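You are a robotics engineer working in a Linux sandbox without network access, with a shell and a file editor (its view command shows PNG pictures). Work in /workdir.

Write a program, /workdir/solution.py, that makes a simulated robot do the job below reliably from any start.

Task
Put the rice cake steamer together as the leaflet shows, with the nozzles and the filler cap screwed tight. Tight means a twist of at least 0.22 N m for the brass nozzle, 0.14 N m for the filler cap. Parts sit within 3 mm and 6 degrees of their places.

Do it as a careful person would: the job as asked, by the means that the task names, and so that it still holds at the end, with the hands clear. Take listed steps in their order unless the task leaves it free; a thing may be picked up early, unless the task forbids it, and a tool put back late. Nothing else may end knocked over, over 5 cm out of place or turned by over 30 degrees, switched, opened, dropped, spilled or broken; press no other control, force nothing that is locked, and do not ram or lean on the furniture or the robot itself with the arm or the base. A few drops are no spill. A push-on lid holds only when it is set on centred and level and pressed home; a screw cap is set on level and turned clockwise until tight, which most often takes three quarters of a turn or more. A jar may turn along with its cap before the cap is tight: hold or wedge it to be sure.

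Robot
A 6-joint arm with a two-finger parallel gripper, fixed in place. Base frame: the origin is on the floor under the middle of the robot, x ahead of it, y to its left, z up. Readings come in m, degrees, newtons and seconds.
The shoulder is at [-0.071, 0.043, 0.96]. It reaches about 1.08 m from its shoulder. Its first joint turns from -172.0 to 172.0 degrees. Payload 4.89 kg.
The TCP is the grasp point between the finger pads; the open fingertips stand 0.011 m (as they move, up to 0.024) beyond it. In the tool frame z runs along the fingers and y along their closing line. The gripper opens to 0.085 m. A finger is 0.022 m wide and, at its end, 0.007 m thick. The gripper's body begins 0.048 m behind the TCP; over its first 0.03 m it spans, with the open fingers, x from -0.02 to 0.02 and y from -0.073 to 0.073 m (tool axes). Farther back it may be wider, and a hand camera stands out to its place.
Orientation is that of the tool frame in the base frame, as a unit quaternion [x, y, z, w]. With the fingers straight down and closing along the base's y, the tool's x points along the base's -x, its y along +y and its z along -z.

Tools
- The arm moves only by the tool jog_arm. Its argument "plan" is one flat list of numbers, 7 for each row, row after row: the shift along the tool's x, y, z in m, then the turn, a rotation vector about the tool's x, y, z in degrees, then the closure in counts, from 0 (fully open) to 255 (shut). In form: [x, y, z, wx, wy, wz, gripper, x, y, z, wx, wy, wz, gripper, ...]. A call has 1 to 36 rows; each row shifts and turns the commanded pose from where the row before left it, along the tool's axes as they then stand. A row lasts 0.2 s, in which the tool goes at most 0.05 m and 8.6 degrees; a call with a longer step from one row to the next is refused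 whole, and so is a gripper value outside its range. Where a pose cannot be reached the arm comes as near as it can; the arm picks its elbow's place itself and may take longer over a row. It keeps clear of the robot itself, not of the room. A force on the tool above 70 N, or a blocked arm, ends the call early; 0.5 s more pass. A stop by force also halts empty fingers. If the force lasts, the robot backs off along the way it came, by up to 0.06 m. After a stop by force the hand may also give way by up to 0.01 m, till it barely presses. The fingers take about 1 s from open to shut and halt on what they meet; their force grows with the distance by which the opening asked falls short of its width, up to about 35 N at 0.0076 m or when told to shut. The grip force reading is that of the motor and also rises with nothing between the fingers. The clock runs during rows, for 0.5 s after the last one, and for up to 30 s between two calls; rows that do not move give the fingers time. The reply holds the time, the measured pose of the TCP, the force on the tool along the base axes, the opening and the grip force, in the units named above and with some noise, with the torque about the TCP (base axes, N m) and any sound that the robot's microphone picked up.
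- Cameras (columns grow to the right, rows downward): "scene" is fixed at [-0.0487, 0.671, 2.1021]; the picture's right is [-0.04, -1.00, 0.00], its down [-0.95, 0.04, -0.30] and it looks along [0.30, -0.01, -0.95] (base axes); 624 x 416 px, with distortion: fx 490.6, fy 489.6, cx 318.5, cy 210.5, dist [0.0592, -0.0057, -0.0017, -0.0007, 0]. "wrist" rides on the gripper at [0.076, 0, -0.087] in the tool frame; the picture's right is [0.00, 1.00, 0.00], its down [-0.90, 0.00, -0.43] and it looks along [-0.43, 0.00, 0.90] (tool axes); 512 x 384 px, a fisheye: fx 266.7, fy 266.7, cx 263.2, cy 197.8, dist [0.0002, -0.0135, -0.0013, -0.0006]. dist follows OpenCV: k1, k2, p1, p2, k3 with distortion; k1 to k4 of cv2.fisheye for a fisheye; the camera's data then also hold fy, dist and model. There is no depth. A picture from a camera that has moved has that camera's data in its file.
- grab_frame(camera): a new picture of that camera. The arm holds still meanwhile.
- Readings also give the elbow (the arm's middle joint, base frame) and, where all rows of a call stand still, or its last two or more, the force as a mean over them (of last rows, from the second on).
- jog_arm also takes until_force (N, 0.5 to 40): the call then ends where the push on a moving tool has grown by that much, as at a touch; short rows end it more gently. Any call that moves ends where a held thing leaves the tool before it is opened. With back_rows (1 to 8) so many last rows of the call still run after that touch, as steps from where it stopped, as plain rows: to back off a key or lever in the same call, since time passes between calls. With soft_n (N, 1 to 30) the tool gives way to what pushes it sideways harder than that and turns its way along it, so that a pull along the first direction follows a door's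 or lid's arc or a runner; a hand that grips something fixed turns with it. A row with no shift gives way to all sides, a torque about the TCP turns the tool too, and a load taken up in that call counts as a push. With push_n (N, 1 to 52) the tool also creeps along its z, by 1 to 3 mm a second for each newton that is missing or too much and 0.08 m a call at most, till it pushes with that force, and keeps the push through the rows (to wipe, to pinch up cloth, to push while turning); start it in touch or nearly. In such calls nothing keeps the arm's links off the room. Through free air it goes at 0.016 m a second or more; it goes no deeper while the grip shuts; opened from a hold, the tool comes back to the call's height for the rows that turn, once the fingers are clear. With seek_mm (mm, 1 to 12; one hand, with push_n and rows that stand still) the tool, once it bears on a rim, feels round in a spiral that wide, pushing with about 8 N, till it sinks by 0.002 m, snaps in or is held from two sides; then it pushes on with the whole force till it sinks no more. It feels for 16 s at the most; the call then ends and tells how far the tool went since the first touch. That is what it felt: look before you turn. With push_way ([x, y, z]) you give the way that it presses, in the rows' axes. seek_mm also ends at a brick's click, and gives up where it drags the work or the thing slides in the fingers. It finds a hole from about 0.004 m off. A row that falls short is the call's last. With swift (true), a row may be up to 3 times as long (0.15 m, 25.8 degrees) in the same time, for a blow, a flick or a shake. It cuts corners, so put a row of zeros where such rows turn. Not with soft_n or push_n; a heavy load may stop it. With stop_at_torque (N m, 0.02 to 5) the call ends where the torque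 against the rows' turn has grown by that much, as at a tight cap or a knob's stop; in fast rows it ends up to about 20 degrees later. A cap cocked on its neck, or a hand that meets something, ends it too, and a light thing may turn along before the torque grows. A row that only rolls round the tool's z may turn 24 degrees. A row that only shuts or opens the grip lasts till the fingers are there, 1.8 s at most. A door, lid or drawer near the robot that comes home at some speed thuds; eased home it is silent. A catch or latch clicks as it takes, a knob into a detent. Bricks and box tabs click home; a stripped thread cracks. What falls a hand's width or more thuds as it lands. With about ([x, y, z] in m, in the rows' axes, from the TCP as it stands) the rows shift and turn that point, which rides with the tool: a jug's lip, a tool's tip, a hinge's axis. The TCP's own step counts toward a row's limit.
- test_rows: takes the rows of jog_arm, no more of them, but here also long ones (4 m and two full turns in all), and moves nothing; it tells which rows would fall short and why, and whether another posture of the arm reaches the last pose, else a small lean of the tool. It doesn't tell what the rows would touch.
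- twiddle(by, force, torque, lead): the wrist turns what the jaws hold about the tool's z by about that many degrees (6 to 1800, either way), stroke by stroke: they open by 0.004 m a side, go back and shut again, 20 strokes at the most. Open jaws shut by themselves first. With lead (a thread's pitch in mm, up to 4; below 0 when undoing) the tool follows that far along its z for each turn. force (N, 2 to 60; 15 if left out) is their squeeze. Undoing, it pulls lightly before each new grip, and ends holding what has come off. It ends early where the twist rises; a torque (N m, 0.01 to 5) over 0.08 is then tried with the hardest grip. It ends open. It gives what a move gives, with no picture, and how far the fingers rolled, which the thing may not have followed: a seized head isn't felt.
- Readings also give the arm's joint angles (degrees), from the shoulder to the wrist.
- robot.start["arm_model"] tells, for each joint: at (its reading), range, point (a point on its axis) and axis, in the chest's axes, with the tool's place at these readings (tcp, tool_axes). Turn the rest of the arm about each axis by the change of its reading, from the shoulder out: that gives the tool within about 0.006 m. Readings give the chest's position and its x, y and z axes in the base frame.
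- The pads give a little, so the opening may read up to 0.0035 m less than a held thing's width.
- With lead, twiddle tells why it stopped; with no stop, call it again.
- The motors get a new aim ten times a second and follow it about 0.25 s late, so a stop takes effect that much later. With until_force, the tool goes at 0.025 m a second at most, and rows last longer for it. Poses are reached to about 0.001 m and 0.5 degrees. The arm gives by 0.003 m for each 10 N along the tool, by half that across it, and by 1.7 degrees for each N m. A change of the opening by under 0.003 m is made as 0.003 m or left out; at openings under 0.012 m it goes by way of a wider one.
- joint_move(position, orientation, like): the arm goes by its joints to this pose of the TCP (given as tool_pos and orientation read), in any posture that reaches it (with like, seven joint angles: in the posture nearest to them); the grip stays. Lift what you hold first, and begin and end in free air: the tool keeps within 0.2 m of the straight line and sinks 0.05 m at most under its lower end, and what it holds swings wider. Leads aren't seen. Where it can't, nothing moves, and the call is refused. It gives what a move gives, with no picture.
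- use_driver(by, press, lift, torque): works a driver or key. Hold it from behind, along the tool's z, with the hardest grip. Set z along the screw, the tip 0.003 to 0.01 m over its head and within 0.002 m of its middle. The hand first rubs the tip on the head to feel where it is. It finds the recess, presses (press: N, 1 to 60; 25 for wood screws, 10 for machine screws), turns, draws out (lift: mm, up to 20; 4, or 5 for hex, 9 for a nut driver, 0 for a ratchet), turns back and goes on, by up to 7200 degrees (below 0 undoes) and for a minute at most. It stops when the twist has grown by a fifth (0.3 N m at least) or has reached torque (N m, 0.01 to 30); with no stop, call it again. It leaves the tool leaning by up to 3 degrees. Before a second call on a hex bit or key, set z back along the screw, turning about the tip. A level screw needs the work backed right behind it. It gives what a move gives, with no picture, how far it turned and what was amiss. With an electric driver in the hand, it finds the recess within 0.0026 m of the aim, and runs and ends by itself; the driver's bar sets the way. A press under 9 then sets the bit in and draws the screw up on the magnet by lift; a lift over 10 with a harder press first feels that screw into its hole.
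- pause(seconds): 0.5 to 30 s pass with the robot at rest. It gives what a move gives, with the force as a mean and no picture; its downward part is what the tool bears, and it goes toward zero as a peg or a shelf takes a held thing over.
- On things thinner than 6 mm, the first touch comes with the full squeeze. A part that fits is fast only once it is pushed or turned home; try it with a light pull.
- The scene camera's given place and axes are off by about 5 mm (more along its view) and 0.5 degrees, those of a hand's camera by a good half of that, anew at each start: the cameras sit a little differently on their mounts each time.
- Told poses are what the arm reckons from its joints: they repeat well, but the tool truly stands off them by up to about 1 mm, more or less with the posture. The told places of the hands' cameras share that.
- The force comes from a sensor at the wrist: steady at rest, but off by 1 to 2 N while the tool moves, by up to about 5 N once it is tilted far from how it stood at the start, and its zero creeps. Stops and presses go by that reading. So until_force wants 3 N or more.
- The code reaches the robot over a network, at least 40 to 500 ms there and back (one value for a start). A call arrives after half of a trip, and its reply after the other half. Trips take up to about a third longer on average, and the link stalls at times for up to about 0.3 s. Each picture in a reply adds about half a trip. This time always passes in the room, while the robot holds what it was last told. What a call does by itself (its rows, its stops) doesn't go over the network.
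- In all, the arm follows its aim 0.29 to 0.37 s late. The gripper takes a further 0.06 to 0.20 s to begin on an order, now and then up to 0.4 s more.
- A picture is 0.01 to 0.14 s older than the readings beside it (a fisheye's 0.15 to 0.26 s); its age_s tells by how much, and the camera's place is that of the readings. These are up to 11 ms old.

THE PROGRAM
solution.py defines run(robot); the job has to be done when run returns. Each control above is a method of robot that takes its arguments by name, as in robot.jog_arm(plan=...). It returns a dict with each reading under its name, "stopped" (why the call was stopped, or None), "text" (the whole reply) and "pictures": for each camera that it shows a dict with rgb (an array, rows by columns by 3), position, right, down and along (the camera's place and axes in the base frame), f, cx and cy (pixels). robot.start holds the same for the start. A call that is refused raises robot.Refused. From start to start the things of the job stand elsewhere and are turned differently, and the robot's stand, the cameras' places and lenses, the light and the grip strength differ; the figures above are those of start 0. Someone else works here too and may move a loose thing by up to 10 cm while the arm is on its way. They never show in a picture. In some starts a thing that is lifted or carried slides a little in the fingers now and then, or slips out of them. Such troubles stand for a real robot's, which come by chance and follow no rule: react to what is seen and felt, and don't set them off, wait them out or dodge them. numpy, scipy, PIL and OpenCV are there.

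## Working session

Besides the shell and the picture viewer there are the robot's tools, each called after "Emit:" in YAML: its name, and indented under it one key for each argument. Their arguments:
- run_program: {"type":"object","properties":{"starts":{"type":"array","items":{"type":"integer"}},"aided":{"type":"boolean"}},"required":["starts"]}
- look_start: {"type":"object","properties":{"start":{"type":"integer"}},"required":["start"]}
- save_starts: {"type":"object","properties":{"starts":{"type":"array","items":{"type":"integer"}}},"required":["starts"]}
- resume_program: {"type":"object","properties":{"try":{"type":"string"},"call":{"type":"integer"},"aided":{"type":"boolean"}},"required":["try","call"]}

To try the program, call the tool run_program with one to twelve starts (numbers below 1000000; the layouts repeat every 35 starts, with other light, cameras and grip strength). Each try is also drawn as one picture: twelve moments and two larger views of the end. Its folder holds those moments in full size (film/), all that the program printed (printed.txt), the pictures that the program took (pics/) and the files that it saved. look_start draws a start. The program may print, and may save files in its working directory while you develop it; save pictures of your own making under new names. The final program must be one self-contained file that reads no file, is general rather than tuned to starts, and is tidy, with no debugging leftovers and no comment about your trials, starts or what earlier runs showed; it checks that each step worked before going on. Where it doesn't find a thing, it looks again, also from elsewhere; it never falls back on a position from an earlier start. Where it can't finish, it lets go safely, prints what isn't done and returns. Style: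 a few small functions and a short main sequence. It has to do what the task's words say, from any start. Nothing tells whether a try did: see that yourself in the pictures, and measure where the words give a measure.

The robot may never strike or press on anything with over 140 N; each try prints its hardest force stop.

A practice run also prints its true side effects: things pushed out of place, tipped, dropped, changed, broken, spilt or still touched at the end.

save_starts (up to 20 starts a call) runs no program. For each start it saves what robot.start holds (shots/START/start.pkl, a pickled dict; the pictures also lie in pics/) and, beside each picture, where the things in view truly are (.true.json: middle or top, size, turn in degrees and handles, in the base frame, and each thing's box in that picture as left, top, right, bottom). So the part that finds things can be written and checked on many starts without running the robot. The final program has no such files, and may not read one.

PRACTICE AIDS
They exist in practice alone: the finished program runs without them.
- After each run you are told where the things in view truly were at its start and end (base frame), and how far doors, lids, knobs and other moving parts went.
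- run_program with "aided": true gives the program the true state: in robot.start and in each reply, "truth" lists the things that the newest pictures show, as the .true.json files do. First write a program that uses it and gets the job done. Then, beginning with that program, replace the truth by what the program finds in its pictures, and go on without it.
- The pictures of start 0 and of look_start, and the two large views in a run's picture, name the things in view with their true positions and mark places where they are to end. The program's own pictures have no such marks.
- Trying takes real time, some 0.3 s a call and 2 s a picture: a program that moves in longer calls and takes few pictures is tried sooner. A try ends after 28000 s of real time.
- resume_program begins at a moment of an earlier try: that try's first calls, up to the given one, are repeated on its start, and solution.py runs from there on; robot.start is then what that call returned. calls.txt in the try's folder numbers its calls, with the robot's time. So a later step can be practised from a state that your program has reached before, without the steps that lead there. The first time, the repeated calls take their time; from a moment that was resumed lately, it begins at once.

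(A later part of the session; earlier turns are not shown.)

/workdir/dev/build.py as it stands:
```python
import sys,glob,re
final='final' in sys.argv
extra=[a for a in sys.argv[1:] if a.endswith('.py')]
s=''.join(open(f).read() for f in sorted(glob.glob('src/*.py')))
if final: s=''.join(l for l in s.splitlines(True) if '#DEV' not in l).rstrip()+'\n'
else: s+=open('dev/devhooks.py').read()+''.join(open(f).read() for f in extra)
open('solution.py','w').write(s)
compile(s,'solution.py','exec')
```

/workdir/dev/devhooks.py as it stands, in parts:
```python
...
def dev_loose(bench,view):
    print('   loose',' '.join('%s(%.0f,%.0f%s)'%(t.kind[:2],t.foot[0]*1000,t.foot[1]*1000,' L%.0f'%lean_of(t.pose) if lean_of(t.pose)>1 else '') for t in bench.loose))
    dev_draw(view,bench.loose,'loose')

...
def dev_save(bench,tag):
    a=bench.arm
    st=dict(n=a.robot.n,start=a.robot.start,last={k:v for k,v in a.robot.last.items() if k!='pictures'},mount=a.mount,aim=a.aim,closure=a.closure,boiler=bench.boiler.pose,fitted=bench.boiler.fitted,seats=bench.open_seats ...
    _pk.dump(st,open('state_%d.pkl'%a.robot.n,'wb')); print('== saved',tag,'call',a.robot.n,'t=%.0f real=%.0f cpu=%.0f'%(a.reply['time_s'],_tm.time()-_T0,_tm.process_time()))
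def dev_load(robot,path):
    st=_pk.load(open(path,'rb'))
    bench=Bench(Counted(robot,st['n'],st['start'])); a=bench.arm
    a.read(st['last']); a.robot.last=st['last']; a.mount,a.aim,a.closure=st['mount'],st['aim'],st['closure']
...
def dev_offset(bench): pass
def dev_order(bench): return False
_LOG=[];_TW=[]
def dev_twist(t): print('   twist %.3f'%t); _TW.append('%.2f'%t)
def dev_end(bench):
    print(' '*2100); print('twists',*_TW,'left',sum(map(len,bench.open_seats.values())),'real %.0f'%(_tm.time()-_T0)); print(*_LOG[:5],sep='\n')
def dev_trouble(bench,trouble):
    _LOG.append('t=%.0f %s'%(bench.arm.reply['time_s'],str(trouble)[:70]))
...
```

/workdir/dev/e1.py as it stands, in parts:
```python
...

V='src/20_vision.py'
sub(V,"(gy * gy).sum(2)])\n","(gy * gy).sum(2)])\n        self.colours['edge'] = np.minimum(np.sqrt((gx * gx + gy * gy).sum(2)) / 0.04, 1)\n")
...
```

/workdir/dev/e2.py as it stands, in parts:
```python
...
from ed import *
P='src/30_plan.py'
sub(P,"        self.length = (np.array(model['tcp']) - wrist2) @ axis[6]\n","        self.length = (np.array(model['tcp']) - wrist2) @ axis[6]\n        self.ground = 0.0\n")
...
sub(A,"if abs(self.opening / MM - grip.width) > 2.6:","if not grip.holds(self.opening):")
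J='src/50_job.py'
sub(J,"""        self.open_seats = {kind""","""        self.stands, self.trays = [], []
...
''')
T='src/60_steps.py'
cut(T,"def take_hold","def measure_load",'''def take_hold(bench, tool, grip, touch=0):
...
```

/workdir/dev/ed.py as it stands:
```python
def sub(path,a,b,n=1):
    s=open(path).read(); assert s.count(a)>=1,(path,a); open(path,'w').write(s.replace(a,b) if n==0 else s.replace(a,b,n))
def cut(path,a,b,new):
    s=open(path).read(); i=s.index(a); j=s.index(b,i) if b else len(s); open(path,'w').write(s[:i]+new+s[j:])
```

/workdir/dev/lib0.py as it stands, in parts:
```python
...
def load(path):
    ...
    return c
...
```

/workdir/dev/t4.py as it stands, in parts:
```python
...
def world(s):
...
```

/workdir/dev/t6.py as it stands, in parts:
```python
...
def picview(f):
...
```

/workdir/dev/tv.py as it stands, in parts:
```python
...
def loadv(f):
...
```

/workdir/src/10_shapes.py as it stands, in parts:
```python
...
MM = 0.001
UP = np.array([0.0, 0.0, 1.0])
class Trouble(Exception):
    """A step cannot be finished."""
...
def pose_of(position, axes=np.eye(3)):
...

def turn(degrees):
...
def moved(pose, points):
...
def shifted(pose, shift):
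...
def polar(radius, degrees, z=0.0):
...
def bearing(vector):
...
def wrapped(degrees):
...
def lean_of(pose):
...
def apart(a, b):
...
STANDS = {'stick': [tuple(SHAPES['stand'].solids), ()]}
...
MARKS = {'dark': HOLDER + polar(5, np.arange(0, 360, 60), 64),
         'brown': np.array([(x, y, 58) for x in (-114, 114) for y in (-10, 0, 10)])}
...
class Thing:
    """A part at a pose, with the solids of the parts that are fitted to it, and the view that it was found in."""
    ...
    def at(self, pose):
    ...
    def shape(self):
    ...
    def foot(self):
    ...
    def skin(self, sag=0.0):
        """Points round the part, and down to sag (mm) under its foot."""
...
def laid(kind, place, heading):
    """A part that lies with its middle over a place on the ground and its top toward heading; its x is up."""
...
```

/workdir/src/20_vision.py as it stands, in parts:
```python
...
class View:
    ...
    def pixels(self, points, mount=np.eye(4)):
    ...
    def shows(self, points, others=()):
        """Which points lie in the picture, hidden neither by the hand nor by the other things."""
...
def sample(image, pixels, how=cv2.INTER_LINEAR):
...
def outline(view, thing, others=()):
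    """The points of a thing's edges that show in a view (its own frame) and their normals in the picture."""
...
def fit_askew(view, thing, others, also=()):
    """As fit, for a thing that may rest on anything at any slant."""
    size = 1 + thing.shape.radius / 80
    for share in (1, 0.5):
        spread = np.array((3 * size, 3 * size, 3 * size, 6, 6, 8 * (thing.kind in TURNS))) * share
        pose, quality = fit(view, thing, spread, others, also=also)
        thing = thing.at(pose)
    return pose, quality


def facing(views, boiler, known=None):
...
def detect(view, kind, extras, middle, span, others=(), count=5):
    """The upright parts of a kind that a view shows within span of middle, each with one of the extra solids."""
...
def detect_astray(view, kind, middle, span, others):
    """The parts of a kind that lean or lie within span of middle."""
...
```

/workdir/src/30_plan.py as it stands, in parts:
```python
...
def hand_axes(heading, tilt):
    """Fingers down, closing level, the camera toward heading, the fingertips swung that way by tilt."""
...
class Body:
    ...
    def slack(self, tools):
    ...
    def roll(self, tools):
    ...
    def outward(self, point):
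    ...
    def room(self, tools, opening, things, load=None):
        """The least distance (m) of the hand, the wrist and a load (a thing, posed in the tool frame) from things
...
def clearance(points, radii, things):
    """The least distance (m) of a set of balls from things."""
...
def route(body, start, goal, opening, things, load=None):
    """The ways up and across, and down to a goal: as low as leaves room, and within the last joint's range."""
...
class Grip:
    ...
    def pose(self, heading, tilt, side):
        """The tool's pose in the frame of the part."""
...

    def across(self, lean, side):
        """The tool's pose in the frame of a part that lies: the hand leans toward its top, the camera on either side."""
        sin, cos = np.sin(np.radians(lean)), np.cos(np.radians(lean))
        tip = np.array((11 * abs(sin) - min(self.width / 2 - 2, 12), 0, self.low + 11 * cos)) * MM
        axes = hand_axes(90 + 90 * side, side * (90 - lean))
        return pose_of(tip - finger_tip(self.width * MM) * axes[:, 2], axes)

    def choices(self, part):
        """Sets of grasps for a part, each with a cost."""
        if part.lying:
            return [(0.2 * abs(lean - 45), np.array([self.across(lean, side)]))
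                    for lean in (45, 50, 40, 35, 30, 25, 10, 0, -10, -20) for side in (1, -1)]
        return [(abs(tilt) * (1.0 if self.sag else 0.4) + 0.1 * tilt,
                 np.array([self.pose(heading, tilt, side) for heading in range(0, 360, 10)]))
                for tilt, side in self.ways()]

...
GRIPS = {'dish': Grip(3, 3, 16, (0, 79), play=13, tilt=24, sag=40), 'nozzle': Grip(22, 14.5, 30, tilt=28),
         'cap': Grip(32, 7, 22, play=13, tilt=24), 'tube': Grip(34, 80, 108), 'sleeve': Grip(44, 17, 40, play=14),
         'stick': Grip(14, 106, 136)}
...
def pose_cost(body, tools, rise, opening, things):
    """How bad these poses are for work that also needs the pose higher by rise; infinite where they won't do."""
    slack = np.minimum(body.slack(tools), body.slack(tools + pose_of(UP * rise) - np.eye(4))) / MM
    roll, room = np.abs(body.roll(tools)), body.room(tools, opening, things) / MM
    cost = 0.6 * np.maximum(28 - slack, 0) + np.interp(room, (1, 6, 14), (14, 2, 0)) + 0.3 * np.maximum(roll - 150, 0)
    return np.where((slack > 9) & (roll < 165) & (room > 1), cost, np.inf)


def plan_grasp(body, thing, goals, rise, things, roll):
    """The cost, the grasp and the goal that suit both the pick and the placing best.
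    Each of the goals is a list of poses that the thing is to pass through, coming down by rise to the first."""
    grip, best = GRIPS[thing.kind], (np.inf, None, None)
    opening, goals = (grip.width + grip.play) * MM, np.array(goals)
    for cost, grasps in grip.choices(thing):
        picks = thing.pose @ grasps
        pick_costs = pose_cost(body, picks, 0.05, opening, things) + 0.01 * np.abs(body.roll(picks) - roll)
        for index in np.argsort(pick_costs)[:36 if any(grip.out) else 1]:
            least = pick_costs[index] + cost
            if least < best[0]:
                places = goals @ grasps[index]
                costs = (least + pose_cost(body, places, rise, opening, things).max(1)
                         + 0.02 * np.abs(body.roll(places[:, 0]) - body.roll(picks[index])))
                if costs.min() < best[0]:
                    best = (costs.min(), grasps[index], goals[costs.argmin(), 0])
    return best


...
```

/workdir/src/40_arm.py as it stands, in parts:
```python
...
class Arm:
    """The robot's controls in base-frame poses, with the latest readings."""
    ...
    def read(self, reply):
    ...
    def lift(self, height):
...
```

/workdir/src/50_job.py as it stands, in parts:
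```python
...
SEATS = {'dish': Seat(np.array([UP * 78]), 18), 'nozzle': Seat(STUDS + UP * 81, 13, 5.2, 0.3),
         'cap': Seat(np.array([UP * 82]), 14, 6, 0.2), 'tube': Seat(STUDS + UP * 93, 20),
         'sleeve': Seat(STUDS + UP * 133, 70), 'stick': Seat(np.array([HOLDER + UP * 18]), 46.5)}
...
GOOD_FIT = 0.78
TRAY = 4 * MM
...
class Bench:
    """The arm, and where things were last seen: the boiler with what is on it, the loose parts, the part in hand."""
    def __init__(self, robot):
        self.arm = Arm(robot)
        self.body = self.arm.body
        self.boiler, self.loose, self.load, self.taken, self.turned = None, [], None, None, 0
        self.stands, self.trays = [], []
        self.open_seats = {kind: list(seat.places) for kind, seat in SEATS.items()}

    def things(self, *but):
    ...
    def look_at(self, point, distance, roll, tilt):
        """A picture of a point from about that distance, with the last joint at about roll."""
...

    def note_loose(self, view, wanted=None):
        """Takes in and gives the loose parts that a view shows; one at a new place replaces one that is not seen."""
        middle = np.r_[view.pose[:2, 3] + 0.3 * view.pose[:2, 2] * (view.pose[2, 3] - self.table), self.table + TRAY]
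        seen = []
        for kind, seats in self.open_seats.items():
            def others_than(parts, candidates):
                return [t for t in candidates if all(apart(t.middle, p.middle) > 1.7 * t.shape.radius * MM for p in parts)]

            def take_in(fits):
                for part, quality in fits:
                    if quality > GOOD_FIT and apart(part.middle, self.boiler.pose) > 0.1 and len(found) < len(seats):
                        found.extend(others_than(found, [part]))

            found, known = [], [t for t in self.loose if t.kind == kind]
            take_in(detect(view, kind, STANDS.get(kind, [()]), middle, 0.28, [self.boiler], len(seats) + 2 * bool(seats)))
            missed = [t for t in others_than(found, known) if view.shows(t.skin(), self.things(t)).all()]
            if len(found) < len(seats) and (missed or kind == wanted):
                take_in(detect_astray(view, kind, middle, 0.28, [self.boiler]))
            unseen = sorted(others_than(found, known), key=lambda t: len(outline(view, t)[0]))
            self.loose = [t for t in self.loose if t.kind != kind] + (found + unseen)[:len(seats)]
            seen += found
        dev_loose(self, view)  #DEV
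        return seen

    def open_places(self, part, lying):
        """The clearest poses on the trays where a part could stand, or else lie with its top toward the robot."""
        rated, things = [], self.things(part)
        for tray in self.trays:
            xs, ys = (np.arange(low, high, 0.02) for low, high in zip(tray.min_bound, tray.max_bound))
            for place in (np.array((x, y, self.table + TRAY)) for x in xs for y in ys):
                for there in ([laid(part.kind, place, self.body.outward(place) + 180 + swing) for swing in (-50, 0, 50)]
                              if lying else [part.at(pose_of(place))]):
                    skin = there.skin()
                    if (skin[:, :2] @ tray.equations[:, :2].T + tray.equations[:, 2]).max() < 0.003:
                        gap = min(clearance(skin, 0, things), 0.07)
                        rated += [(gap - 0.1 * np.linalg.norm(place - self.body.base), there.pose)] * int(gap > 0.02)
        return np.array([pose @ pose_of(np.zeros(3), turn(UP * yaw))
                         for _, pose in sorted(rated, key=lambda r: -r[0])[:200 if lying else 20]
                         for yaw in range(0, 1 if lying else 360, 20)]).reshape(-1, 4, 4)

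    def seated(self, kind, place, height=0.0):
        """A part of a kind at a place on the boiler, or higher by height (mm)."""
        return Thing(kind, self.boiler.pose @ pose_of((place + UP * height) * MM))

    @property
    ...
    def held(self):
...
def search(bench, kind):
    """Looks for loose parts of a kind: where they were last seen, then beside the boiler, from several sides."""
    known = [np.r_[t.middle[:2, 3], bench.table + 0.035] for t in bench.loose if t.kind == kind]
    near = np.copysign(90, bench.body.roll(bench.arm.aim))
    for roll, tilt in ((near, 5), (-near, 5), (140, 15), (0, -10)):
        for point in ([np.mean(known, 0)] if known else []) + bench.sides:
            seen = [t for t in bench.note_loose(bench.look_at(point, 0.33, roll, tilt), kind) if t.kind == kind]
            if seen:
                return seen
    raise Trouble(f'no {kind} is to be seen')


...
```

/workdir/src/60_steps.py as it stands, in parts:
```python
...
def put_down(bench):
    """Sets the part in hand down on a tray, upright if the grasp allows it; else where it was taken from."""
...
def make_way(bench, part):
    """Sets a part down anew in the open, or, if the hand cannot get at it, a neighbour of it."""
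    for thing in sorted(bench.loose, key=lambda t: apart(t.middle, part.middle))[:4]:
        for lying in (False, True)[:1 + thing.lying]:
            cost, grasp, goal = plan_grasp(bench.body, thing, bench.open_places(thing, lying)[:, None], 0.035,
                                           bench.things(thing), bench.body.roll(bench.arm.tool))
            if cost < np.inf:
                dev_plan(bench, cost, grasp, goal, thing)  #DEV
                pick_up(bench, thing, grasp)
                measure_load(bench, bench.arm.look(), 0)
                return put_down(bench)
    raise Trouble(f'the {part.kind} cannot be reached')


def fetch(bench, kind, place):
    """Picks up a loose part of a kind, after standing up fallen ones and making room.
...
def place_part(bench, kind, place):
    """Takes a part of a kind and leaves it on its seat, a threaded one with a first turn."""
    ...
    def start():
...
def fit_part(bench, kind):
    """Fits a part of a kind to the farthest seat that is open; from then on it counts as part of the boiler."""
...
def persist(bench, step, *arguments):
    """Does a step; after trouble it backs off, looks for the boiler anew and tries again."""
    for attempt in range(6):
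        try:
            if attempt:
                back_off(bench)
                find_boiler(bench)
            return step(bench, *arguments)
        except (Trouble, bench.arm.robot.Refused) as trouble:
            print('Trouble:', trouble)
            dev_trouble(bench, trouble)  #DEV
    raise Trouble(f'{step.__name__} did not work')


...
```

View /workdir/dev/a.png

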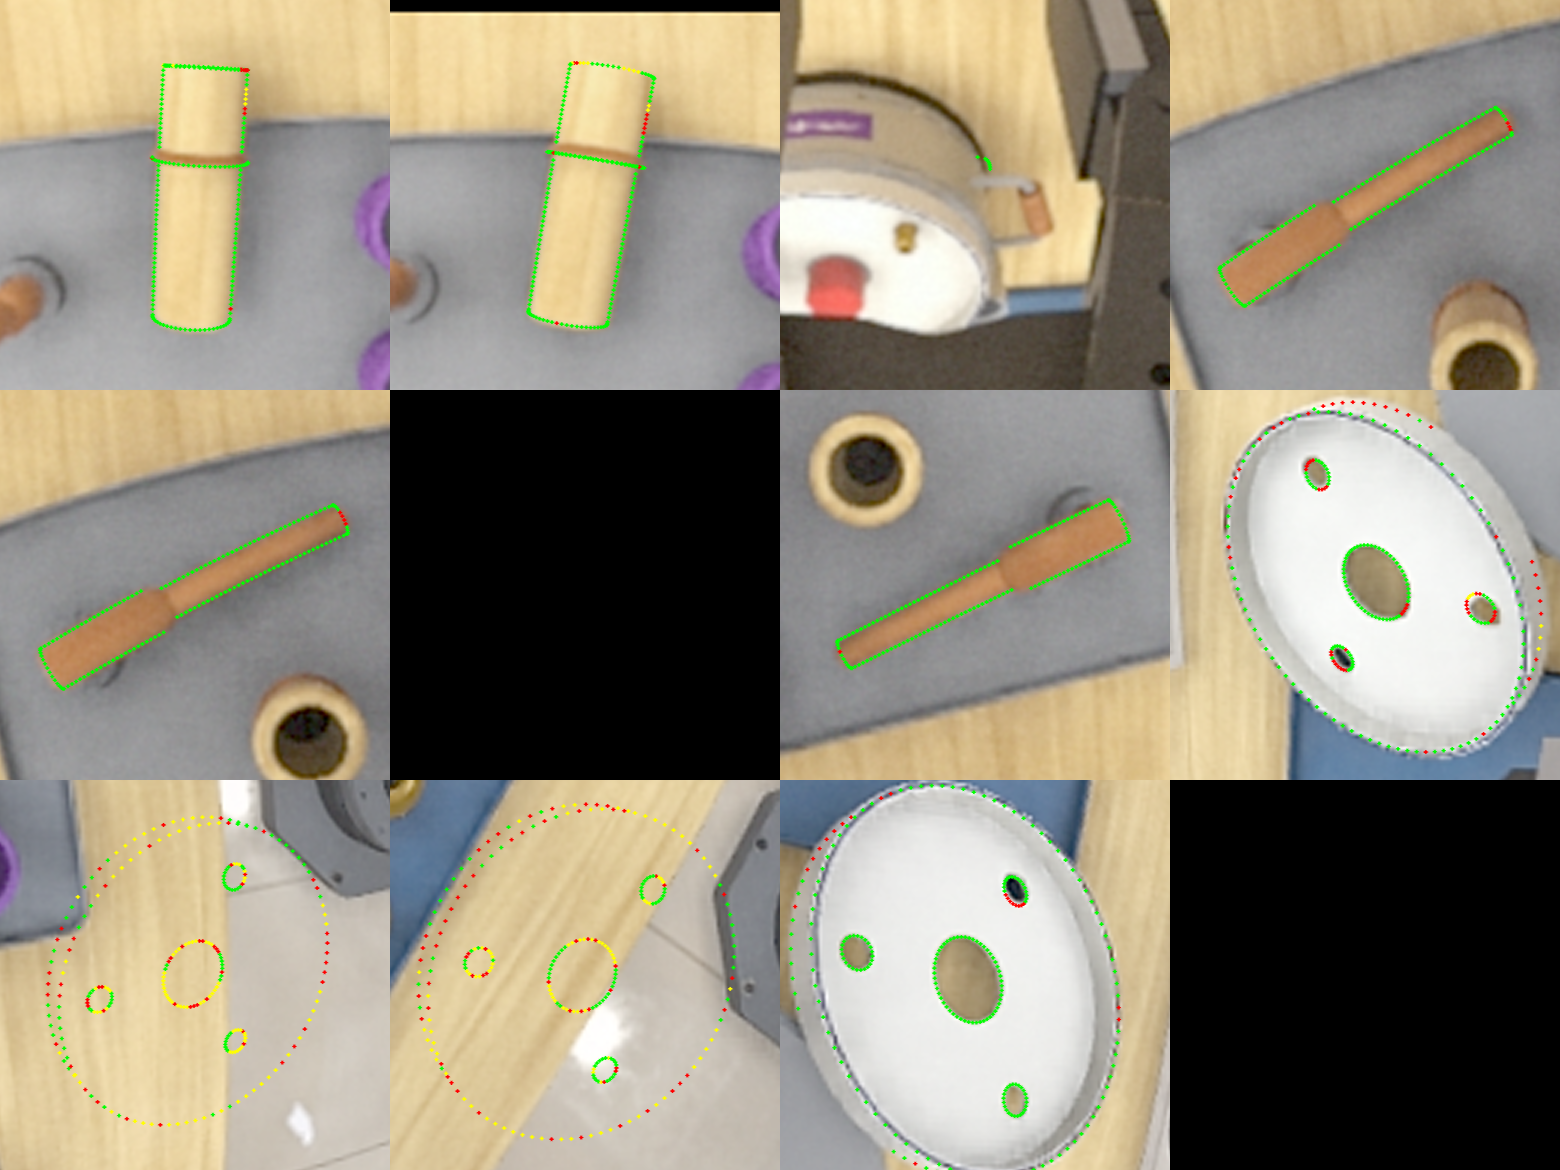

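```bash
cd /workdir; cat > dev/e3.py <<'E'
import sys; sys.path.insert(0,'dev')
from ed import *
J='src/50_job.py'
cut(J,"    def note_loose","    def open_places",'''    def note_loose(self, view, wanted=None):
        """Takes in and gives the loose parts that a view shows; one at a new place replaces one that is not seen."""
        middle = np.r_[view.pose[:2, 3] + 0.3 * view.pose[:2, 2] * (view.pose[2, 3] - self.table), self.table + TRAY]
        seen = []
        for kind, seats in self.open_seats.items():
            known = [t for t in self.loose if t.kind == kind]
            fits = detect(view, kind, STANDS.get(kind, [()]), middle, 0.28, [self.boiler], len(seats) + 2 * bool(seats))
            found = self.believed(view, fits)[:len(seats)]
            in_doubt = [t for t in known if not (t.view and any(apart(t.middle, p.middle) < 5 * MM for p in found))]
            if (any(view.shows(t.skin(), self.things(t)).all() for t in in_doubt)
                    or kind == wanted and len(known) - len(in_doubt) < len(seats)):
                fits += [(part, quality - 0.04) for part, quality in detect_astray(view, kind, middle, 0.28, [self.boiler])]
                found = self.believed(view, fits)[:len(seats)]
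            unseen = [t for t in known if all(apart(t.middle, p.middle) > 1.7 * t.shape.radius * MM for p in found)]
            unseen.sort(key=lambda t: len(outline(view, t)[0]))
            self.loose = [t for t in self.loose if t.kind != kind] + (found + unseen)[:len(seats)]
            seen += found
        dev_loose(self, view)  #DEV
        return seen

    def believed(self, view, fits):
        """The parts that fit well and stand free of the boiler and of those that fit better."""
        parts = []
        for part, quality in sorted(fits, key=lambda f: -f[1]):
            if (quality > GOOD_FIT and apart(part.middle, self.boiler.pose) > 0.1
                    and view.shows(part.skin(), [self.boiler, *parts]).mean() > 0.6):
                parts.append(part)
        return parts

''')
sub(J,"        self.stands, self.trays = [], []\n","        self.stands, self.trays, self.troubles = [], [], 0\n")
sub(J,"    for roll, tilt in ((near, 5), (-near, 5), (140, 15), (0, -10)):","    for roll, tilt in np.roll([(near, 5), (-near, 5), (140, 15), (0, -10)], -bench.troubles, 0):")
T='src/60_steps.py'
sub(T,"    for attempt in range(6):\n        try:\n            if attempt:","    for bench.troubles in range(6):\n        try:\n            if bench.troubles:")
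V='src/20_vision.py'
sub(V,"    for share in (1, 0.5):","    for share in (1, 1, 0.5):")
sub(V,"        thing = thing.at(pose)\n    return pose, quality","        thing = thing.at(pose)\n        if quality < 0.45:\n            break\n    return pose, quality")
E
python3 dev/e3.py; python3 dev/build.py; cat dev/t4.py | head -30; cat dev/t_plan.py; cat dev/x5.py
```

```text
import sys,json,pickle,itertools
exec(open('solution.py').read())
class R: pass
CAM=pose_of((0.076,0,-0.087),np.array([[0,1,0],[-.9,0,-.43],[-.43,0,.9]]).T)
def fake(tool,lens,opening):
    v=View.__new__(View); v.lens,v.tool,v.opening=lens,tool,opening; v.pose=tool@CAM; v.image=np.zeros((384,512,3)); return v
def world(s):
    r=R(); r.start=pickle.load(open(f'shots/{s}/start.pkl','rb')); bench=Bench(r)
    for t in json.load(open(f'shots/{s}/pics/000_scene.true.json'))['things']:
        k=NAMES.get(t['name'])
        if not k: continue
        p=pose_of([*t['centre'][:2],t['foot_top_z'][0]],turn(UP*t['yaw']*(k in('boiler','dish'))))
        if k=='boiler': bench.boiler=Thing(k,p@pose_of((0,-0.002,0)))
        else: bench.loose.append(Thing(k,p))
    return bench,r.start['pictures']['wrist']
if __name__=='__main__':
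  W=[world(s) for s in range(20)]
  for side,off,ks in ((-1,(-.1,-.27,0),('cap','tube','sleeve','stick')),(1,(-.01,.3,0),('dish','nozzle'))):
    for roll,tilt,dist in itertools.product((0,90,-90,140,-140),(-10,5,15),(0.34,)):
        res=[];hs=[];sl=[]
        for bench,lens in W:
            body=bench.body; point=bench.boiler.foot+turn(UP*body.outward(bench.boiler.foot))@off+UP*0.03
            axes=hand_axes(body.outward(point)+180-roll,tilt)
            tool0=pose_of(point-axes@(0.076-0.18*dist,0,0.98*dist-0.087),axes); tool=body.drawn_in(tool0,0.025)
            v=fake(tool,lens,0.085); hs.append(tool[2,3]); sl.append(apart(tool,tool0))
            res.append(min(v.shows(moved(t.pose,polar(t.shape.radius,np.arange(0,360,30),np.array([[0],[t.shape.height]])).reshape(-1,3)*MM)).mean() for t in bench.loose if t.kind in ks))
        print(side,roll,tilt,dist,'all seen in',sum(np.array(res)>0.95),'worst %.2f'%min(res),'h %.2f'%min(hs),'drawn %.2f'%max(sl))
import sys,json,pickle,time
sys.argv=sys.argv[:1]+sys.argv[1:]
exec(open('solution.py').read())
class R: pass
for s in map(int,sys.argv[1:]):
    r=R(); r.start=pickle.load(open(f'shots/{s}/start.pkl','rb'))
    bench=Bench(r)
    for t in json.load(open(f'shots/{s}/pics/000_scene.true.json'))['things']:
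        k=NAMES.get(t['name'])
        if not k: continue
        p=pose_of([*t['centre'][:2],t['foot_top_z'][0]],turn(UP*t['yaw']*(k in('boiler','dish'))))
        if k=='boiler': bench.boiler=Thing(k,p@pose_of((0,-0.002,0)))
        else: bench.loose.append(Thing(k,p))
    print('start',s,end=': ')
    t0=time.time()
    for kind,seats in bench.open_seats.items():
        while seats:
            seats.sort(key=lambda place: np.linalg.norm(moved(bench.boiler.pose, place * MM) - bench.body.base))
            place=seats.pop()
            plans=[(*plan_grasp(bench.body,part,goals_at(bench,kind,place),(SEATS[kind].entry+15)*MM,bench.things(part),0),part) for part in bench.loose if part.kind==kind]
            cost,grasp,goal,part=min(plans,key=lambda p:p[0])
            bench.loose.remove(part)
            print(kind[:3],'%.0f'%cost,'t%.0f'%np.degrees(np.arcsin(grasp[2,0])) if cost<np.inf else '!!!!',end=' ')
            if SEATS[kind].twist:
                for g,en in ((GRIPS[kind],128),(WRENCHES[kind],40)):
                    try:
                        gr,st=plan_stroke(bench.body,Thing(kind,pose_of(moved(bench.boiler.pose,place*MM))),g,en,bench.things())
                        print('[%d t%.0f]'%(st,np.degrees(np.arcsin(gr[2,0]))),end='')
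                    except Trouble: print('[!!!!]',end='')
            x0,y0,z0=place
            bench.boiler.fitted+=tuple((x+x0,y+y0,f+z0,t+z0,*rest) for x,y,f,t,*rest in part.solids)
            print('|',end=' ')
    print('%.0fs'%(time.time()-t0))
_rng=np.random.default_rng()
def dev_offset(bench):
    if OFFSET[0]:
        d=polar(OFFSET[0]*MM,_rng.uniform(0,360)); OFFSET[0]=0
        print('   OFFSET',d/MM); bench.boiler.pose=shifted(bench.boiler.pose,d)
def dev_order(bench):
    for kind,o in (('dish',2.5),('nozzle',2.5),('cap',2),('tube',2.5),('sleeve',2.5),('stick',2.5)):
        OFFSET[0]=o
        fit_part(bench,kind)
    return True
```

```bash
cd /workdir; nproc; cat > dev/t10.py <<'E'
# offline: planning for fallen and moved parts
src=open('dev/t4.py').read().split("if __name__")[0]; exec(src)
import time
from multiprocessing import Pool
def dev_plan(*a): pass
def dev_state(*a): pass
LOG=[]
def travel(self,goal,opening=None):
    a=self.arm; over,down=route(self.body,a.aim,goal,max(a.opening,opening or 0),self.things(),self.load)
    P=np.array(over+down)
    if self.body.slack(P).min()<0.001 or np.abs(self.body.roll(P)).max()>172 or np.abs(np.diff(self.body.roll(P))).max()>25: LOG.append('!path(%.0f,%.0f,%.0f)'%(self.body.slack(P).min()*1000,np.abs(self.body.roll(P)).max(),np.abs(np.diff(self.body.roll(P))).max()))
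    a.aim=a.tool=goal
    if opening: a.opening=opening
Bench.travel=travel
def follow(self,path,*a,**k):
    for p in path:
        if np.ndim(p): self.aim=self.tool=p
        else: self.opening=p
    if k.get('until_force'): self.aim=self.tool=shifted(self.aim,UP*0.012)
    return True
Arm.follow=follow; Arm.look=lambda s:None
def measure_load(*a): pass
def pick_up(bench,part,grasp):
    arm,grip=bench.arm,GRIPS[part.kind]; tool=part.pose@grasp
    bench.travel(shifted(tool,UP*(45 if part.lying else part.shape.height-grip.low+22)*MM),(grip.width+grip.play)*MM)
    arm.aim=arm.tool=tool; arm.opening=grip.width*MM
    bench.loose.remove(part); bench.taken=part; bench.load=Thing(part.kind,np.linalg.inv(grasp)); arm.lift(0.028)
    LOG.append('%s%s t%.0f'%(part.kind[:3],'L' if part.lying else '',180-lean_of(tool)))
def search(bench,kind):
    bench.look_at(np.mean([t.foot for t in bench.loose if t.kind==kind],0),0.33,-90,5)
    return [t for t in bench.loose if t.kind==kind]
def case(a):
    s,kind,mode,seed=a; rng=np.random.default_rng([s,seed]); LOG.clear()
    bench,_=world(s); bench.body.ground=0.744
    groups = [[t.skin()[:, :2] for t in bench.loose if np.linalg.norm(t.foot - side) < 0.25] for side in bench.sides]
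    bench.trays = [ConvexHull(np.vstack(group)) for group in groups if group]
    if sum(map(len,groups))!=12: LOG.append('!groups')
    order=[k for k in SEATS for _ in SEATS[k].places]; n=rng.choice([i for i,k in enumerate(order) if k==kind])
    for k in order[:n+1]:
        seats=bench.open_seats[k]; seats.sort(key=lambda place: np.linalg.norm(bench.seated(k, place).foot - bench.body.base))
    for k in order[:n]:
        x0,y0,z0=bench.open_seats[k].pop(); L=[t for t in bench.loose if t.kind==k]; part=L[rng.integers(len(L))]; bench.loose.remove(part)
        bench.boiler.fitted+=tuple((x+x0,y+y0,f+z0,t+z0,*rest) for x,y,f,t,*rest in part.solids)
    L=[t for t in bench.loose if t.kind==kind]; part=L[rng.integers(len(L))]; f=part.foot.copy()
    if kind=='stick': bench.stands.append(Thing('stand',part.pose))
    for _ in range(500):
        h=rng.uniform(0,360)
        part.pose=laid(kind,f+polar(rng.uniform(0,0.09),rng.uniform(0,360)),h).pose if mode=='L' else pose_of(f+polar(rng.uniform(0.04,0.1),h))
        if clearance(part.skin(),0,bench.things(part))>0.003 and apart(part.middle,bench.boiler.pose)>0.1: break
    t0=time.time(); res='ok'
    try:
        while part in bench.loose or not bench.load:
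            if bench.load: bench.load=None
            fetch(bench,kind,bench.open_seats[kind][-1])
    except Trouble as e: res='FAIL '+str(e)
    return a,res,list(LOG),time.time()-t0,wrapped(h-bench.body.outward(f)),bench.body.slack(pose_of(part.middle[:3,3]+UP*0.02,hand_axes(0,0)))
if __name__=='__main__':
    C=[(s,k,sys.argv[1],int(sys.argv[2])) for k in sys.argv[3:] for s in range(20)]
    with Pool(4) as p:
        for a,res,log,t,h,sl in p.imap(case,C):
            if res!='ok' or any('!' in l for l in log) or (len(log)>(2 if a[2]=='L' else 1) and a[1] in('stick','cap','dish')) or len(log)>4: print(a[:2],res,' '.join(log),'%.0fs h%.0f sl%.0f'%(t,h,sl*1000))
E
export OMP_NUM_THREADS=1 OPENBLAS_NUM_THREADS=1; time python3 dev/t10.py L 0 tube stick
```

```text
2
(3, 'tube') ok tubL t0 !path(21,37,33) !path(18,96,78) tub t0 2s h173 sl224
(4, 'tube') ok tubL t10 !path(9,138,33) !path(65,138,32) tub t0 2s h-8 sl148
(7, 'tube') ok tubL t0 !path(9,124,73) tub t0 2s h47 sl83
(19, 'tube') ok tubL t10 !path(141,97,26) tub t0 2s h-119 sl201
(2, 'stick') ok stiL t0 !path(22,161,115) sti t0 2s h7 sl88
(4, 'stick') ok stiL t10 stiL t45 sti t0 3s h-1 sl50
(5, 'stick') FAIL the stick cannot be reached  1s h-30 sl-44
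(7, 'stick') ok stiL t20 stiL t45 sti t12 4s h-26 sl-13
(12, 'stick') FAIL the stick cannot be reached  1s h-50 sl-37
(13, 'stick') ok stiL t10 stiL t45 sti t4 4s h-5 sl47
(15, 'stick') ok stiL t0 stiL t45 sti t0 4s h-20 sl83
(16, 'stick') FAIL the stick cannot be reached  1s h90 sl-62
(19, 'stick') ok stiL t10 !path(24,98,25) !path(253,98,32) sti t0 1s h-10 sl142
real	0m25.654s
user	0m50.093s
sys	0m0.154s
```

```bash
cd /workdir; cat > dev/e4.py <<'E'
import sys; sys.path.insert(0,'dev')
from ed import *
P='src/30_plan.py'
sub(P,"for lean in (45, 50, 40, 35, 30, 25, 10, 0, -10, -20) for side","for lean in (45, 50, 40, 35, 30, 25, 10, 0, -10, -20, -30, -40) for side")
sub(P,"(roll < 165) & (room > 1), cost","(roll < 165) & (room > 1) & (tools[..., 2, 2] < -0.4), cost")
E
python3 dev/e4.py; python3 dev/build.py; export OMP_NUM_THREADS=1 OPENBLAS_NUM_THREADS=1; python3 dev/t10.py L 0 tube stick;  python3 dev/t10.py L 1 tube stick nozzle cap sleeve | grep -v "' *) ok [a-zL0-9 ]* h"; echo; python3 dev/t10.py M 1 dish nozzle cap tube sleeve stick
```

```text
(0, 'stick') ok stiL t10 stiL t45 sti t24 4s h-34 sl44
(2, 'stick') ok stiL t0 stiL t45 sti t0 2s h7 sl88
(4, 'stick') ok stiL t10 stiL t45 sti t0 4s h-1 sl50
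(5, 'stick') ok stiL t40 stiL t45 sti t20 2s h-30 sl-44
(7, 'stick') ok stiL t30 stiL t45 sti t12 4s h-26 sl-13
(12, 'stick') ok stiL t40 stiL t45 sti t0 3s h-50 sl-37
(13, 'stick') ok stiL t10 stiL t45 sti t4 3s h-5 sl47
(15, 'stick') ok stiL t0 stiL t45 sti t0 2s h-20 sl83
(16, 'stick') FAIL the stick cannot be reached  1s h90 sl-62
(19, 'stick') ok stiL t10 stiL t45 sti t0 2s h-10 sl142
(7, 'stick') FAIL the stick cannot be reached  1s h30 sl10
(12, 'stick') FAIL the stick cannot be reached  1s h-90 sl-44
(15, 'stick') FAIL the stick cannot be reached  1s h28 sl151
(17, 'stick') FAIL the stick cannot be reached  1s h-72 sl104
(0, 'cap') FAIL no cap can be taken to its seat sti t0 tub t8 capL t0 capL t10 capL t10 capL t10 13s h154 sl33
(10, 'cap') FAIL no cap can be taken to its seat tub t0 sti t16 capL t0 capL t0 capL t0 capL t0 17s h-130 sl42
(16, 'cap') FAIL no cap can be taken to its seat sti t16 tub t0 capL t20 capL t10 capL t10 capL t10 16s h-19 sl-20

(1, 'dish') FAIL no dish can be taken to its seat noz t12 noz t8 noz t8 noz t8 noz t8 noz t8 7s h42 sl-135
(10, 'dish') FAIL no dish can be taken to its seat noz t0 noz t0 noz t0 noz t0 noz t0 noz t0 6s h-18 sl-158
(8, 'cap') ok tub t0 cap t12 1s h-160 sl215
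(10, 'cap') ok tub t0 cap t0 1s h-124 sl33
```

```bash
cd /workdir; cat > dev/e5.py <<'E'
import sys; sys.path.insert(0,'dev')
from ed import *
P='src/30_plan.py'
sub(P,"    def across(self, lean, side):","    def across(self, lean, side, lower=0):")
sub(P,"self.low + 11 * cos)","self.low - lower + 11 * cos)")
cut(P,"            return [(0.2 * abs(lean - 45)","        return [(abs(tilt)",'''            return [(0.2 * abs(lean - 45) + 0.1 * lower, np.array([self.across(lean, side, lower)]))
                    for lower in (0, 38)[:1 + (self.low > 60)]
                    for lean in (45, 50, 40, 35, 30, 25, 10, 0, -10, -20, -30, -40) for side in (1, -1)]
''')
J='src/50_job.py'
cut(J,"    def open_places","    def seated",'''    def open_places(self, part, lying):
        """The clearest poses on the trays where a part could stand, or else lie so that it can be stood up."""
        grip, things, rated = GRIPS[part.kind], self.things(part), []
        leaning = np.array([grip.across(38, side) for side in (1, -1)])
        for tray in self.trays:
            xs, ys = (np.arange(low, high, 0.02) for low, high in zip(tray.min_bound, tray.max_bound))
            for place in (np.array((x, y, self.table + TRAY)) for x in xs for y in ys):
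                for there in ([laid(part.kind, place, self.body.outward(place) + swing) for swing in range(90, 271, 45)]
                              if lying else [part.at(pose_of(place))]):
                    skin = there.skin()
                    if (skin[:, :2] @ tray.equations[:, :2].T + tray.equations[:, 2]).max() > 0.003:
                        continue
                    gap = min(clearance(skin, 0, things), 0.07)
                    if gap > 0.02 and (not lying or pose_cost(self.body, there.pose @ leaning, 0.05, 0.06, things).min() < 5):
                        rated.append((gap - 0.1 * np.linalg.norm(place - self.body.base), there.pose))
        return np.array([pose @ pose_of(np.zeros(3), turn(UP * yaw))
                         for _, pose in sorted(rated, key=lambda r: -r[0])[:300 if lying else 20]
                         for yaw in range(0, 1 if lying else 360, 20)]).reshape(-1, 4, 4)

''')
sub(P,"                if costs.min() < best[0]:","                if costs.min(initial=np.inf) < best[0]:")
E
python3 dev/e5.py; python3 dev/build.py; export OMP_NUM_THREADS=1 OPENBLAS_NUM_THREADS=1; python3 dev/t10.py L 1 tube stick nozzle cap sleeve | grep "FAIL\|!"; python3 dev/t10.py L 2 tube stick | grep "FAIL\|!"; echo; python3 dev/t10.py M 2 nozzle cap tube sleeve stick; python3 dev/t10.py M 3 cap cap sleeve;
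```

```text
(7, 'stick') FAIL the stick cannot be reached  1s h30 sl10
(12, 'stick') FAIL the stick cannot be reached  1s h-90 sl-44
(16, 'cap') FAIL no cap can be taken to its seat sti t16 tub t0 tub t0 tub t0 tub t0 tub t0 16s h-19 sl-20
(0, 'stick') FAIL the stick cannot be reached  1s h3 sl94

(10, 'cap') ok tub t0 cap t0 1s h150 sl39
(10, 'cap') ok tub t0 cap t0 1s h150 sl39
```

```bash
cd /workdir; cat > dev/t11.py <<'E'
exec(open('dev/t10.py').read().split("if __name__")[0])
_mw=make_way
def make_way(bench,part):
    b=bench.body; print('part',part.foot,bearing(part.pose[:3,2]),'boiler gap %.0f'%(clearance(part.skin(),0,[bench.boiler])*1000),'stand gap %.0f'%(clearance(part.skin(),0,bench.stands)*1000))
    print(' places',len(bench.open_places(part,False)),len(bench.open_places(part,True)))
    g=GRIPS[part.kind]
    for c,gr in g.choices(part)[::2]:
        t=part.pose@gr
        print('  c%.0f slack %.0f roll %.0f room %.0f'%(c,b.slack(t)[0]*1000,b.roll(t)[0],b.room(t,(g.width+g.play)*MM,bench.things(part))[0]*1000),end=';')
    print()
    raise Trouble('x')
for a in ((7,'stick','L',1),(0,'stick','L',2)): case(a)
E
OMP_NUM_THREADS=1 python3 dev/t11.py
```

```text
Traceback (most recent call last):
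  File "/workdir/dev/t11.py", line 1, in <module>
    exec(open('dev/t10.py').read().split("if __name__")[0])
    ~~~~^^^^^^^^^^^^^^^^^^^^^^^^^^^^^^^^^^^^^^^^^^^^^^^^^^^
  File "<string>", line 2
    src=open('dev/t4.py').read().split("
                                       ^
SyntaxError: unterminated string literal (detected at line 2)
```

```bash
cd /workdir; sed -i '1s/.*/exec(open("dev\/t10.py").read().rsplit("if __name__",1)[0])/' dev/t11.py; OMP_NUM_THREADS=1 python3 dev/t11.py
```

```text
part [0.8221 0.3873 0.752 ] 57.58389416125805 boiler gap 159 stand gap 9
 places 360 128
  c0 slack -226 roll 158 room 5;  c1 slack -246 roll 160 room -1;  c1 slack -206 roll 156 room 5;  c2 slack -185 roll 154 room 5;  c3 slack -164 roll 152 room 5;  c4 slack -142 roll 151 room 5;  c7 slack -76 roll 147 room 4;  c9 slack -33 roll 145 room 3;  c11 slack 9 roll 144 room 2;  c13 slack 47 roll 143 room -0;  c15 slack 79 roll 144 room -2;  c17 slack 105 roll 145 room -3;  c4 slack -191 roll 157 room -4;  c5 slack -210 roll 159 room -4;  c5 slack -170 roll 155 room -4;  c6 slack -150 roll 153 room -4;  c7 slack -129 roll 151 room -4;  c8 slack -107 roll 150 room -4;  c11 slack -42 roll 146 room -4;  c13 slack 1 roll 144 room -4;  c15 slack 42 roll 142 room -4;  c17 slack 80 roll 142 room -4;  c19 slack 112 roll 142 room -4;  c21 slack 137 roll 143 room -3;
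part [0.6356 0.5006 0.752 ] 42.60300669458777 boiler gap 187 stand gap 4
 places 360 113
  c0 slack -170 roll 174 room 2;  c1 slack -191 roll 175 room -1;  c1 slack -148 roll 173 room 1;  c2 slack -125 roll 173 room 1;  c3 slack -102 roll 172 room 1;  c4 slack -78 roll 172 room 1;  c7 slack -4 roll 171 room 0;  c9 slack 46 roll 170 room -0;  c11 slack 92 roll 169 room -2;  c13 slack 135 roll 169 room -4;  c15 slack 170 roll 170 room -4;  c17 slack 198 roll 170 room -4;  c4 slack -132 roll 174 room -3;  c5 slack -153 roll 174 room -4;  c5 slack -110 roll 173 room -2;  c6 slack -87 roll 173 room -2;  c7 slack -63 roll 172 room -2;  c8 slack -39 roll 172 room -2;  c11 slack 35 roll 170 room -2;  c13 slack 84 roll 169 room -2;  c15 slack 131 roll 169 room -3;  c17 slack 173 roll 169 room -3;  c19 slack 209 roll 169 room -4;  c21 slack 236 roll 170 room -4;
```

```bash
cd /workdir; cat > dev/e6.py <<'E'
import sys; sys.path.insert(0,'dev')
from ed import *
sub('src/30_plan.py',"for lower in (0, 38)[:1 + (self.low > 60)]","for lower in ((0, 19, 38) if self.low > 60 else (0,))")
sub('src/60_steps.py',"    for thing in sorted(bench.loose, key=lambda t: apart(t.middle, part.middle))[:4]:","    near = [t for t in bench.loose if apart(t.middle, part.middle) < 0.14]\n    for thing in sorted(near, key=lambda t: apart(t.middle, part.middle)):")
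H='dev/devhooks.py'
sub(H,"        pose=dummy" if False else "def dev_order(bench): return False","def dev_order(bench): return False\ndef dev_note(s): _LOG.append(s); print('NOTE',s)")
sub(H,"print(*_LOG[:5],sep='\\n')","print(*_LOG[:8],sep='\\n')")
E
python3 dev/e6.py; cat > dev/x6.py <<'E'
_rng=np.random.default_rng()
def topple(bench,kind):
    arm=bench.arm
    fetch(bench,kind,bench.open_seats[kind][-1])
    foot=bench.taken.foot+(polar(0.03,bench.body.outward(bench.taken.foot)+180) if kind=='stick' else 0)
    for _ in range(200):
        h=_rng.uniform(0,360); pose=pose_of(foot+UP*0.012,turn(polar(24,h+90))@bench.held.pose[:3,:3])
        tool=pose@np.linalg.inv(bench.load.pose)
        if np.isfinite(pose_cost(bench.body,tool,0.03,0.05,bench.things())): break
    arm.follow([shifted(tool,UP*0.02),tool],0.015,rest=2)
    arm.follow([0.06],rest=4)
    dev_note('topple %s toward %.0f'%(kind,wrapped(h-bench.body.outward(foot))))
    raise Trouble('dropped on purpose')
def drill(bench,kind,done=set()):
    if kind not in done:
        done.add(kind)
        try: topple(bench,kind)
        except Trouble as e:
            if 'purpose' not in str(e): done.discard(kind); raise
            bench.loose.append(bench.taken); bench.load=None; bench.arm.lift(0.06)
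    if kind=='stick': place_part(bench,kind,bench.open_seats[kind][-1])
    else:
        fetch(bench,kind,bench.open_seats[kind][-1]); put_down(bench)
    dev_note(kind+' ok')
def dev_order(bench):
    fit_part(bench,'dish'); dev_note('dish ok')
    persist(bench,drill,'tube')
    persist(bench,drill,'stick')
    return True
E
python3 dev/build.py dev/x6.py; export OMP_NUM_THREADS=1; python3 - <<'E'
exec(open('dev/tv.py').read())
# regression of note_loose on saved views
class R: pass
for run in ('014_start3','014_start17','014_start44','014_start7'):
    r=R(); r.start=pickle.load(open('shots/0/start.pkl','rb')); b=Bench(r)
    st=pickle.load(open(f'runs/{run}/state_25.pkl','rb')); b.boiler=Thing('boiler',st['boiler'])
    t0=time.time()
    for f in sorted(glob.glob(f'runs/{run}/v*loose.pkl'))[:3]:
        v,T,O,tr=loadv(f); dev_draw=lambda *a:None
        b.note_loose(v)
    print(run,len(b.loose),'%.1f'%(time.time()-t0))
E
```

```text
   loose ca(615,588) tu(539,544) tu(591,493) tu(625,426) sl(555,361) sl(529,430) sl(478,481) st(686,518)
   loose di(203,927) no(162,786) no(113,835) no(62,884) ca(615,588) tu(539,544) tu(591,493) tu(625,426) sl(555,361) sl(529,430) sl(478,481) st(686,518)
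   loose di(204,927) no(162,786) no(112,835) no(62,884) ca(615,588) tu(539,544) tu(591,493) tu(625,426) sl(555,361) sl(529,430) sl(478,481) st(686,518)
014_start3 12 4.6Traceback (most recent call last):
  File "<stdin>", line 6, in <module>
FileNotFoundError: [Errno 2] No such file or directory: 'runs/014_start17/state_25.pkl'
```

```bash
cd /workdir; cat > dev/e7.py <<'E'
import sys; sys.path.insert(0,'dev')
from ed import *
H='dev/devhooks.py'
sub(H,"    a=bench.arm\n    st=dict(","    a=bench.arm\n    if tag=='surveyed':\n        for t in a.robot.start.get('truth') or []:\n            if 'boiler' in t['name'] and abs(wrapped(t['yaw']-bearing(bench.boiler.pose[:3,0])))>5: dev_note('WRONG YAW')\n        if len(bench.loose)!=12: dev_note('survey saw %d'%len(bench.loose))\n    st=dict(")
E
python3 dev/e7.py; python3 dev/build.py dev/x6.py; python3 - <<'E'
exec(open('dev/t6.py').read().split('for r in sys.argv')[0])
for r in sorted(glob.glob('runs/014*')):
    fs=[f for f in sorted(glob.glob(f'{r}/pics/*_wrist.json')) if 'true' not in f][1:7]
    V=[picview(f) for f in fs]
    st=pickle.load(open(sorted(glob.glob(f'{r}/state_*.pkl'),key=len)[0],'rb')); B=st['boiler']
    out=[]
    for views in (V[:1],V[1:]):
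        out.append([[round(float(np.mean([sample(v.colours[c],v.pixels(moved(B@pose_of((0,0,0),turn(UP*y)),p*MM))[None]).mean() for v in views])),2) for c,p in MARKS.items()] for y in (0,120,240)])
    print(r[9:],*out)
E
```

```text
start1 [[1.0, 1.0], [0.0, 0.0], [0.0, 0.0]] [[1.0, 0.9], [0.0, 0.0], [0.15, 0.0]]
start10 [[1.0, 1.0], [0.0, 0.0], [0.0, 0.0]] [[1.0, 1.0], [0.0, 0.0], [0.14, 0.0]]
start11 [[1.0, 1.0], [0.0, 0.0], [0.8, 0.0]] [[0.83, 0.82], [0.06, 0.0], [0.0, 0.0]]
start15 [[1.0, 0.83], [0.0, 0.0], [0.0, 0.0]] [[1.0, 1.0], [0.0, 0.0], [0.05, 0.0]]
start17 [[1.0, 1.0], [0.0, 0.0], [0.0, 0.0]] [[1.0, 1.0], [0.0, 0.0], [0.03, 0.0]]
start3 [[1.0, 1.0], [0.0, 0.0], [0.0, 0.0]] [[0.94, 0.93], [0.0, 0.0], [0.02, 0.0]]
start41 [[1.0, 0.92], [0.34, 0.0], [0.21, 0.0]] [[1.0, 1.0], [0.0, 0.0], [0.03, 0.0]]
start44 [[0.3, 0.0], [1.0, 1.0], [0.33, 0.0]] [[0.07, 0.0], [1.0, 0.9], [0.0, 0.0]]
start47 [[1.0, 1.0], [0.0, 0.0], [0.1, 0.0]] [[1.0, 0.93], [0.0, 0.0], [0.16, 0.0]]
start5 [[1.0, 1.0], [0.0, 0.0], [0.0, 0.0]] [[0.9, 0.99], [0.0, 0.0], [0.0, 0.0]]
start7 [[1.0, 1.0], [0.0, 0.0], [0.0, 0.0]] [[1.0, 0.9], [0.0, 0.0], [0.04, 0.0]]
start8 [[1.0, 1.0], [0.0, 0.0], [0.0, 0.0]] [[1.0, 1.0], [0.0, 0.0], [0.09, 0.0]]
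```

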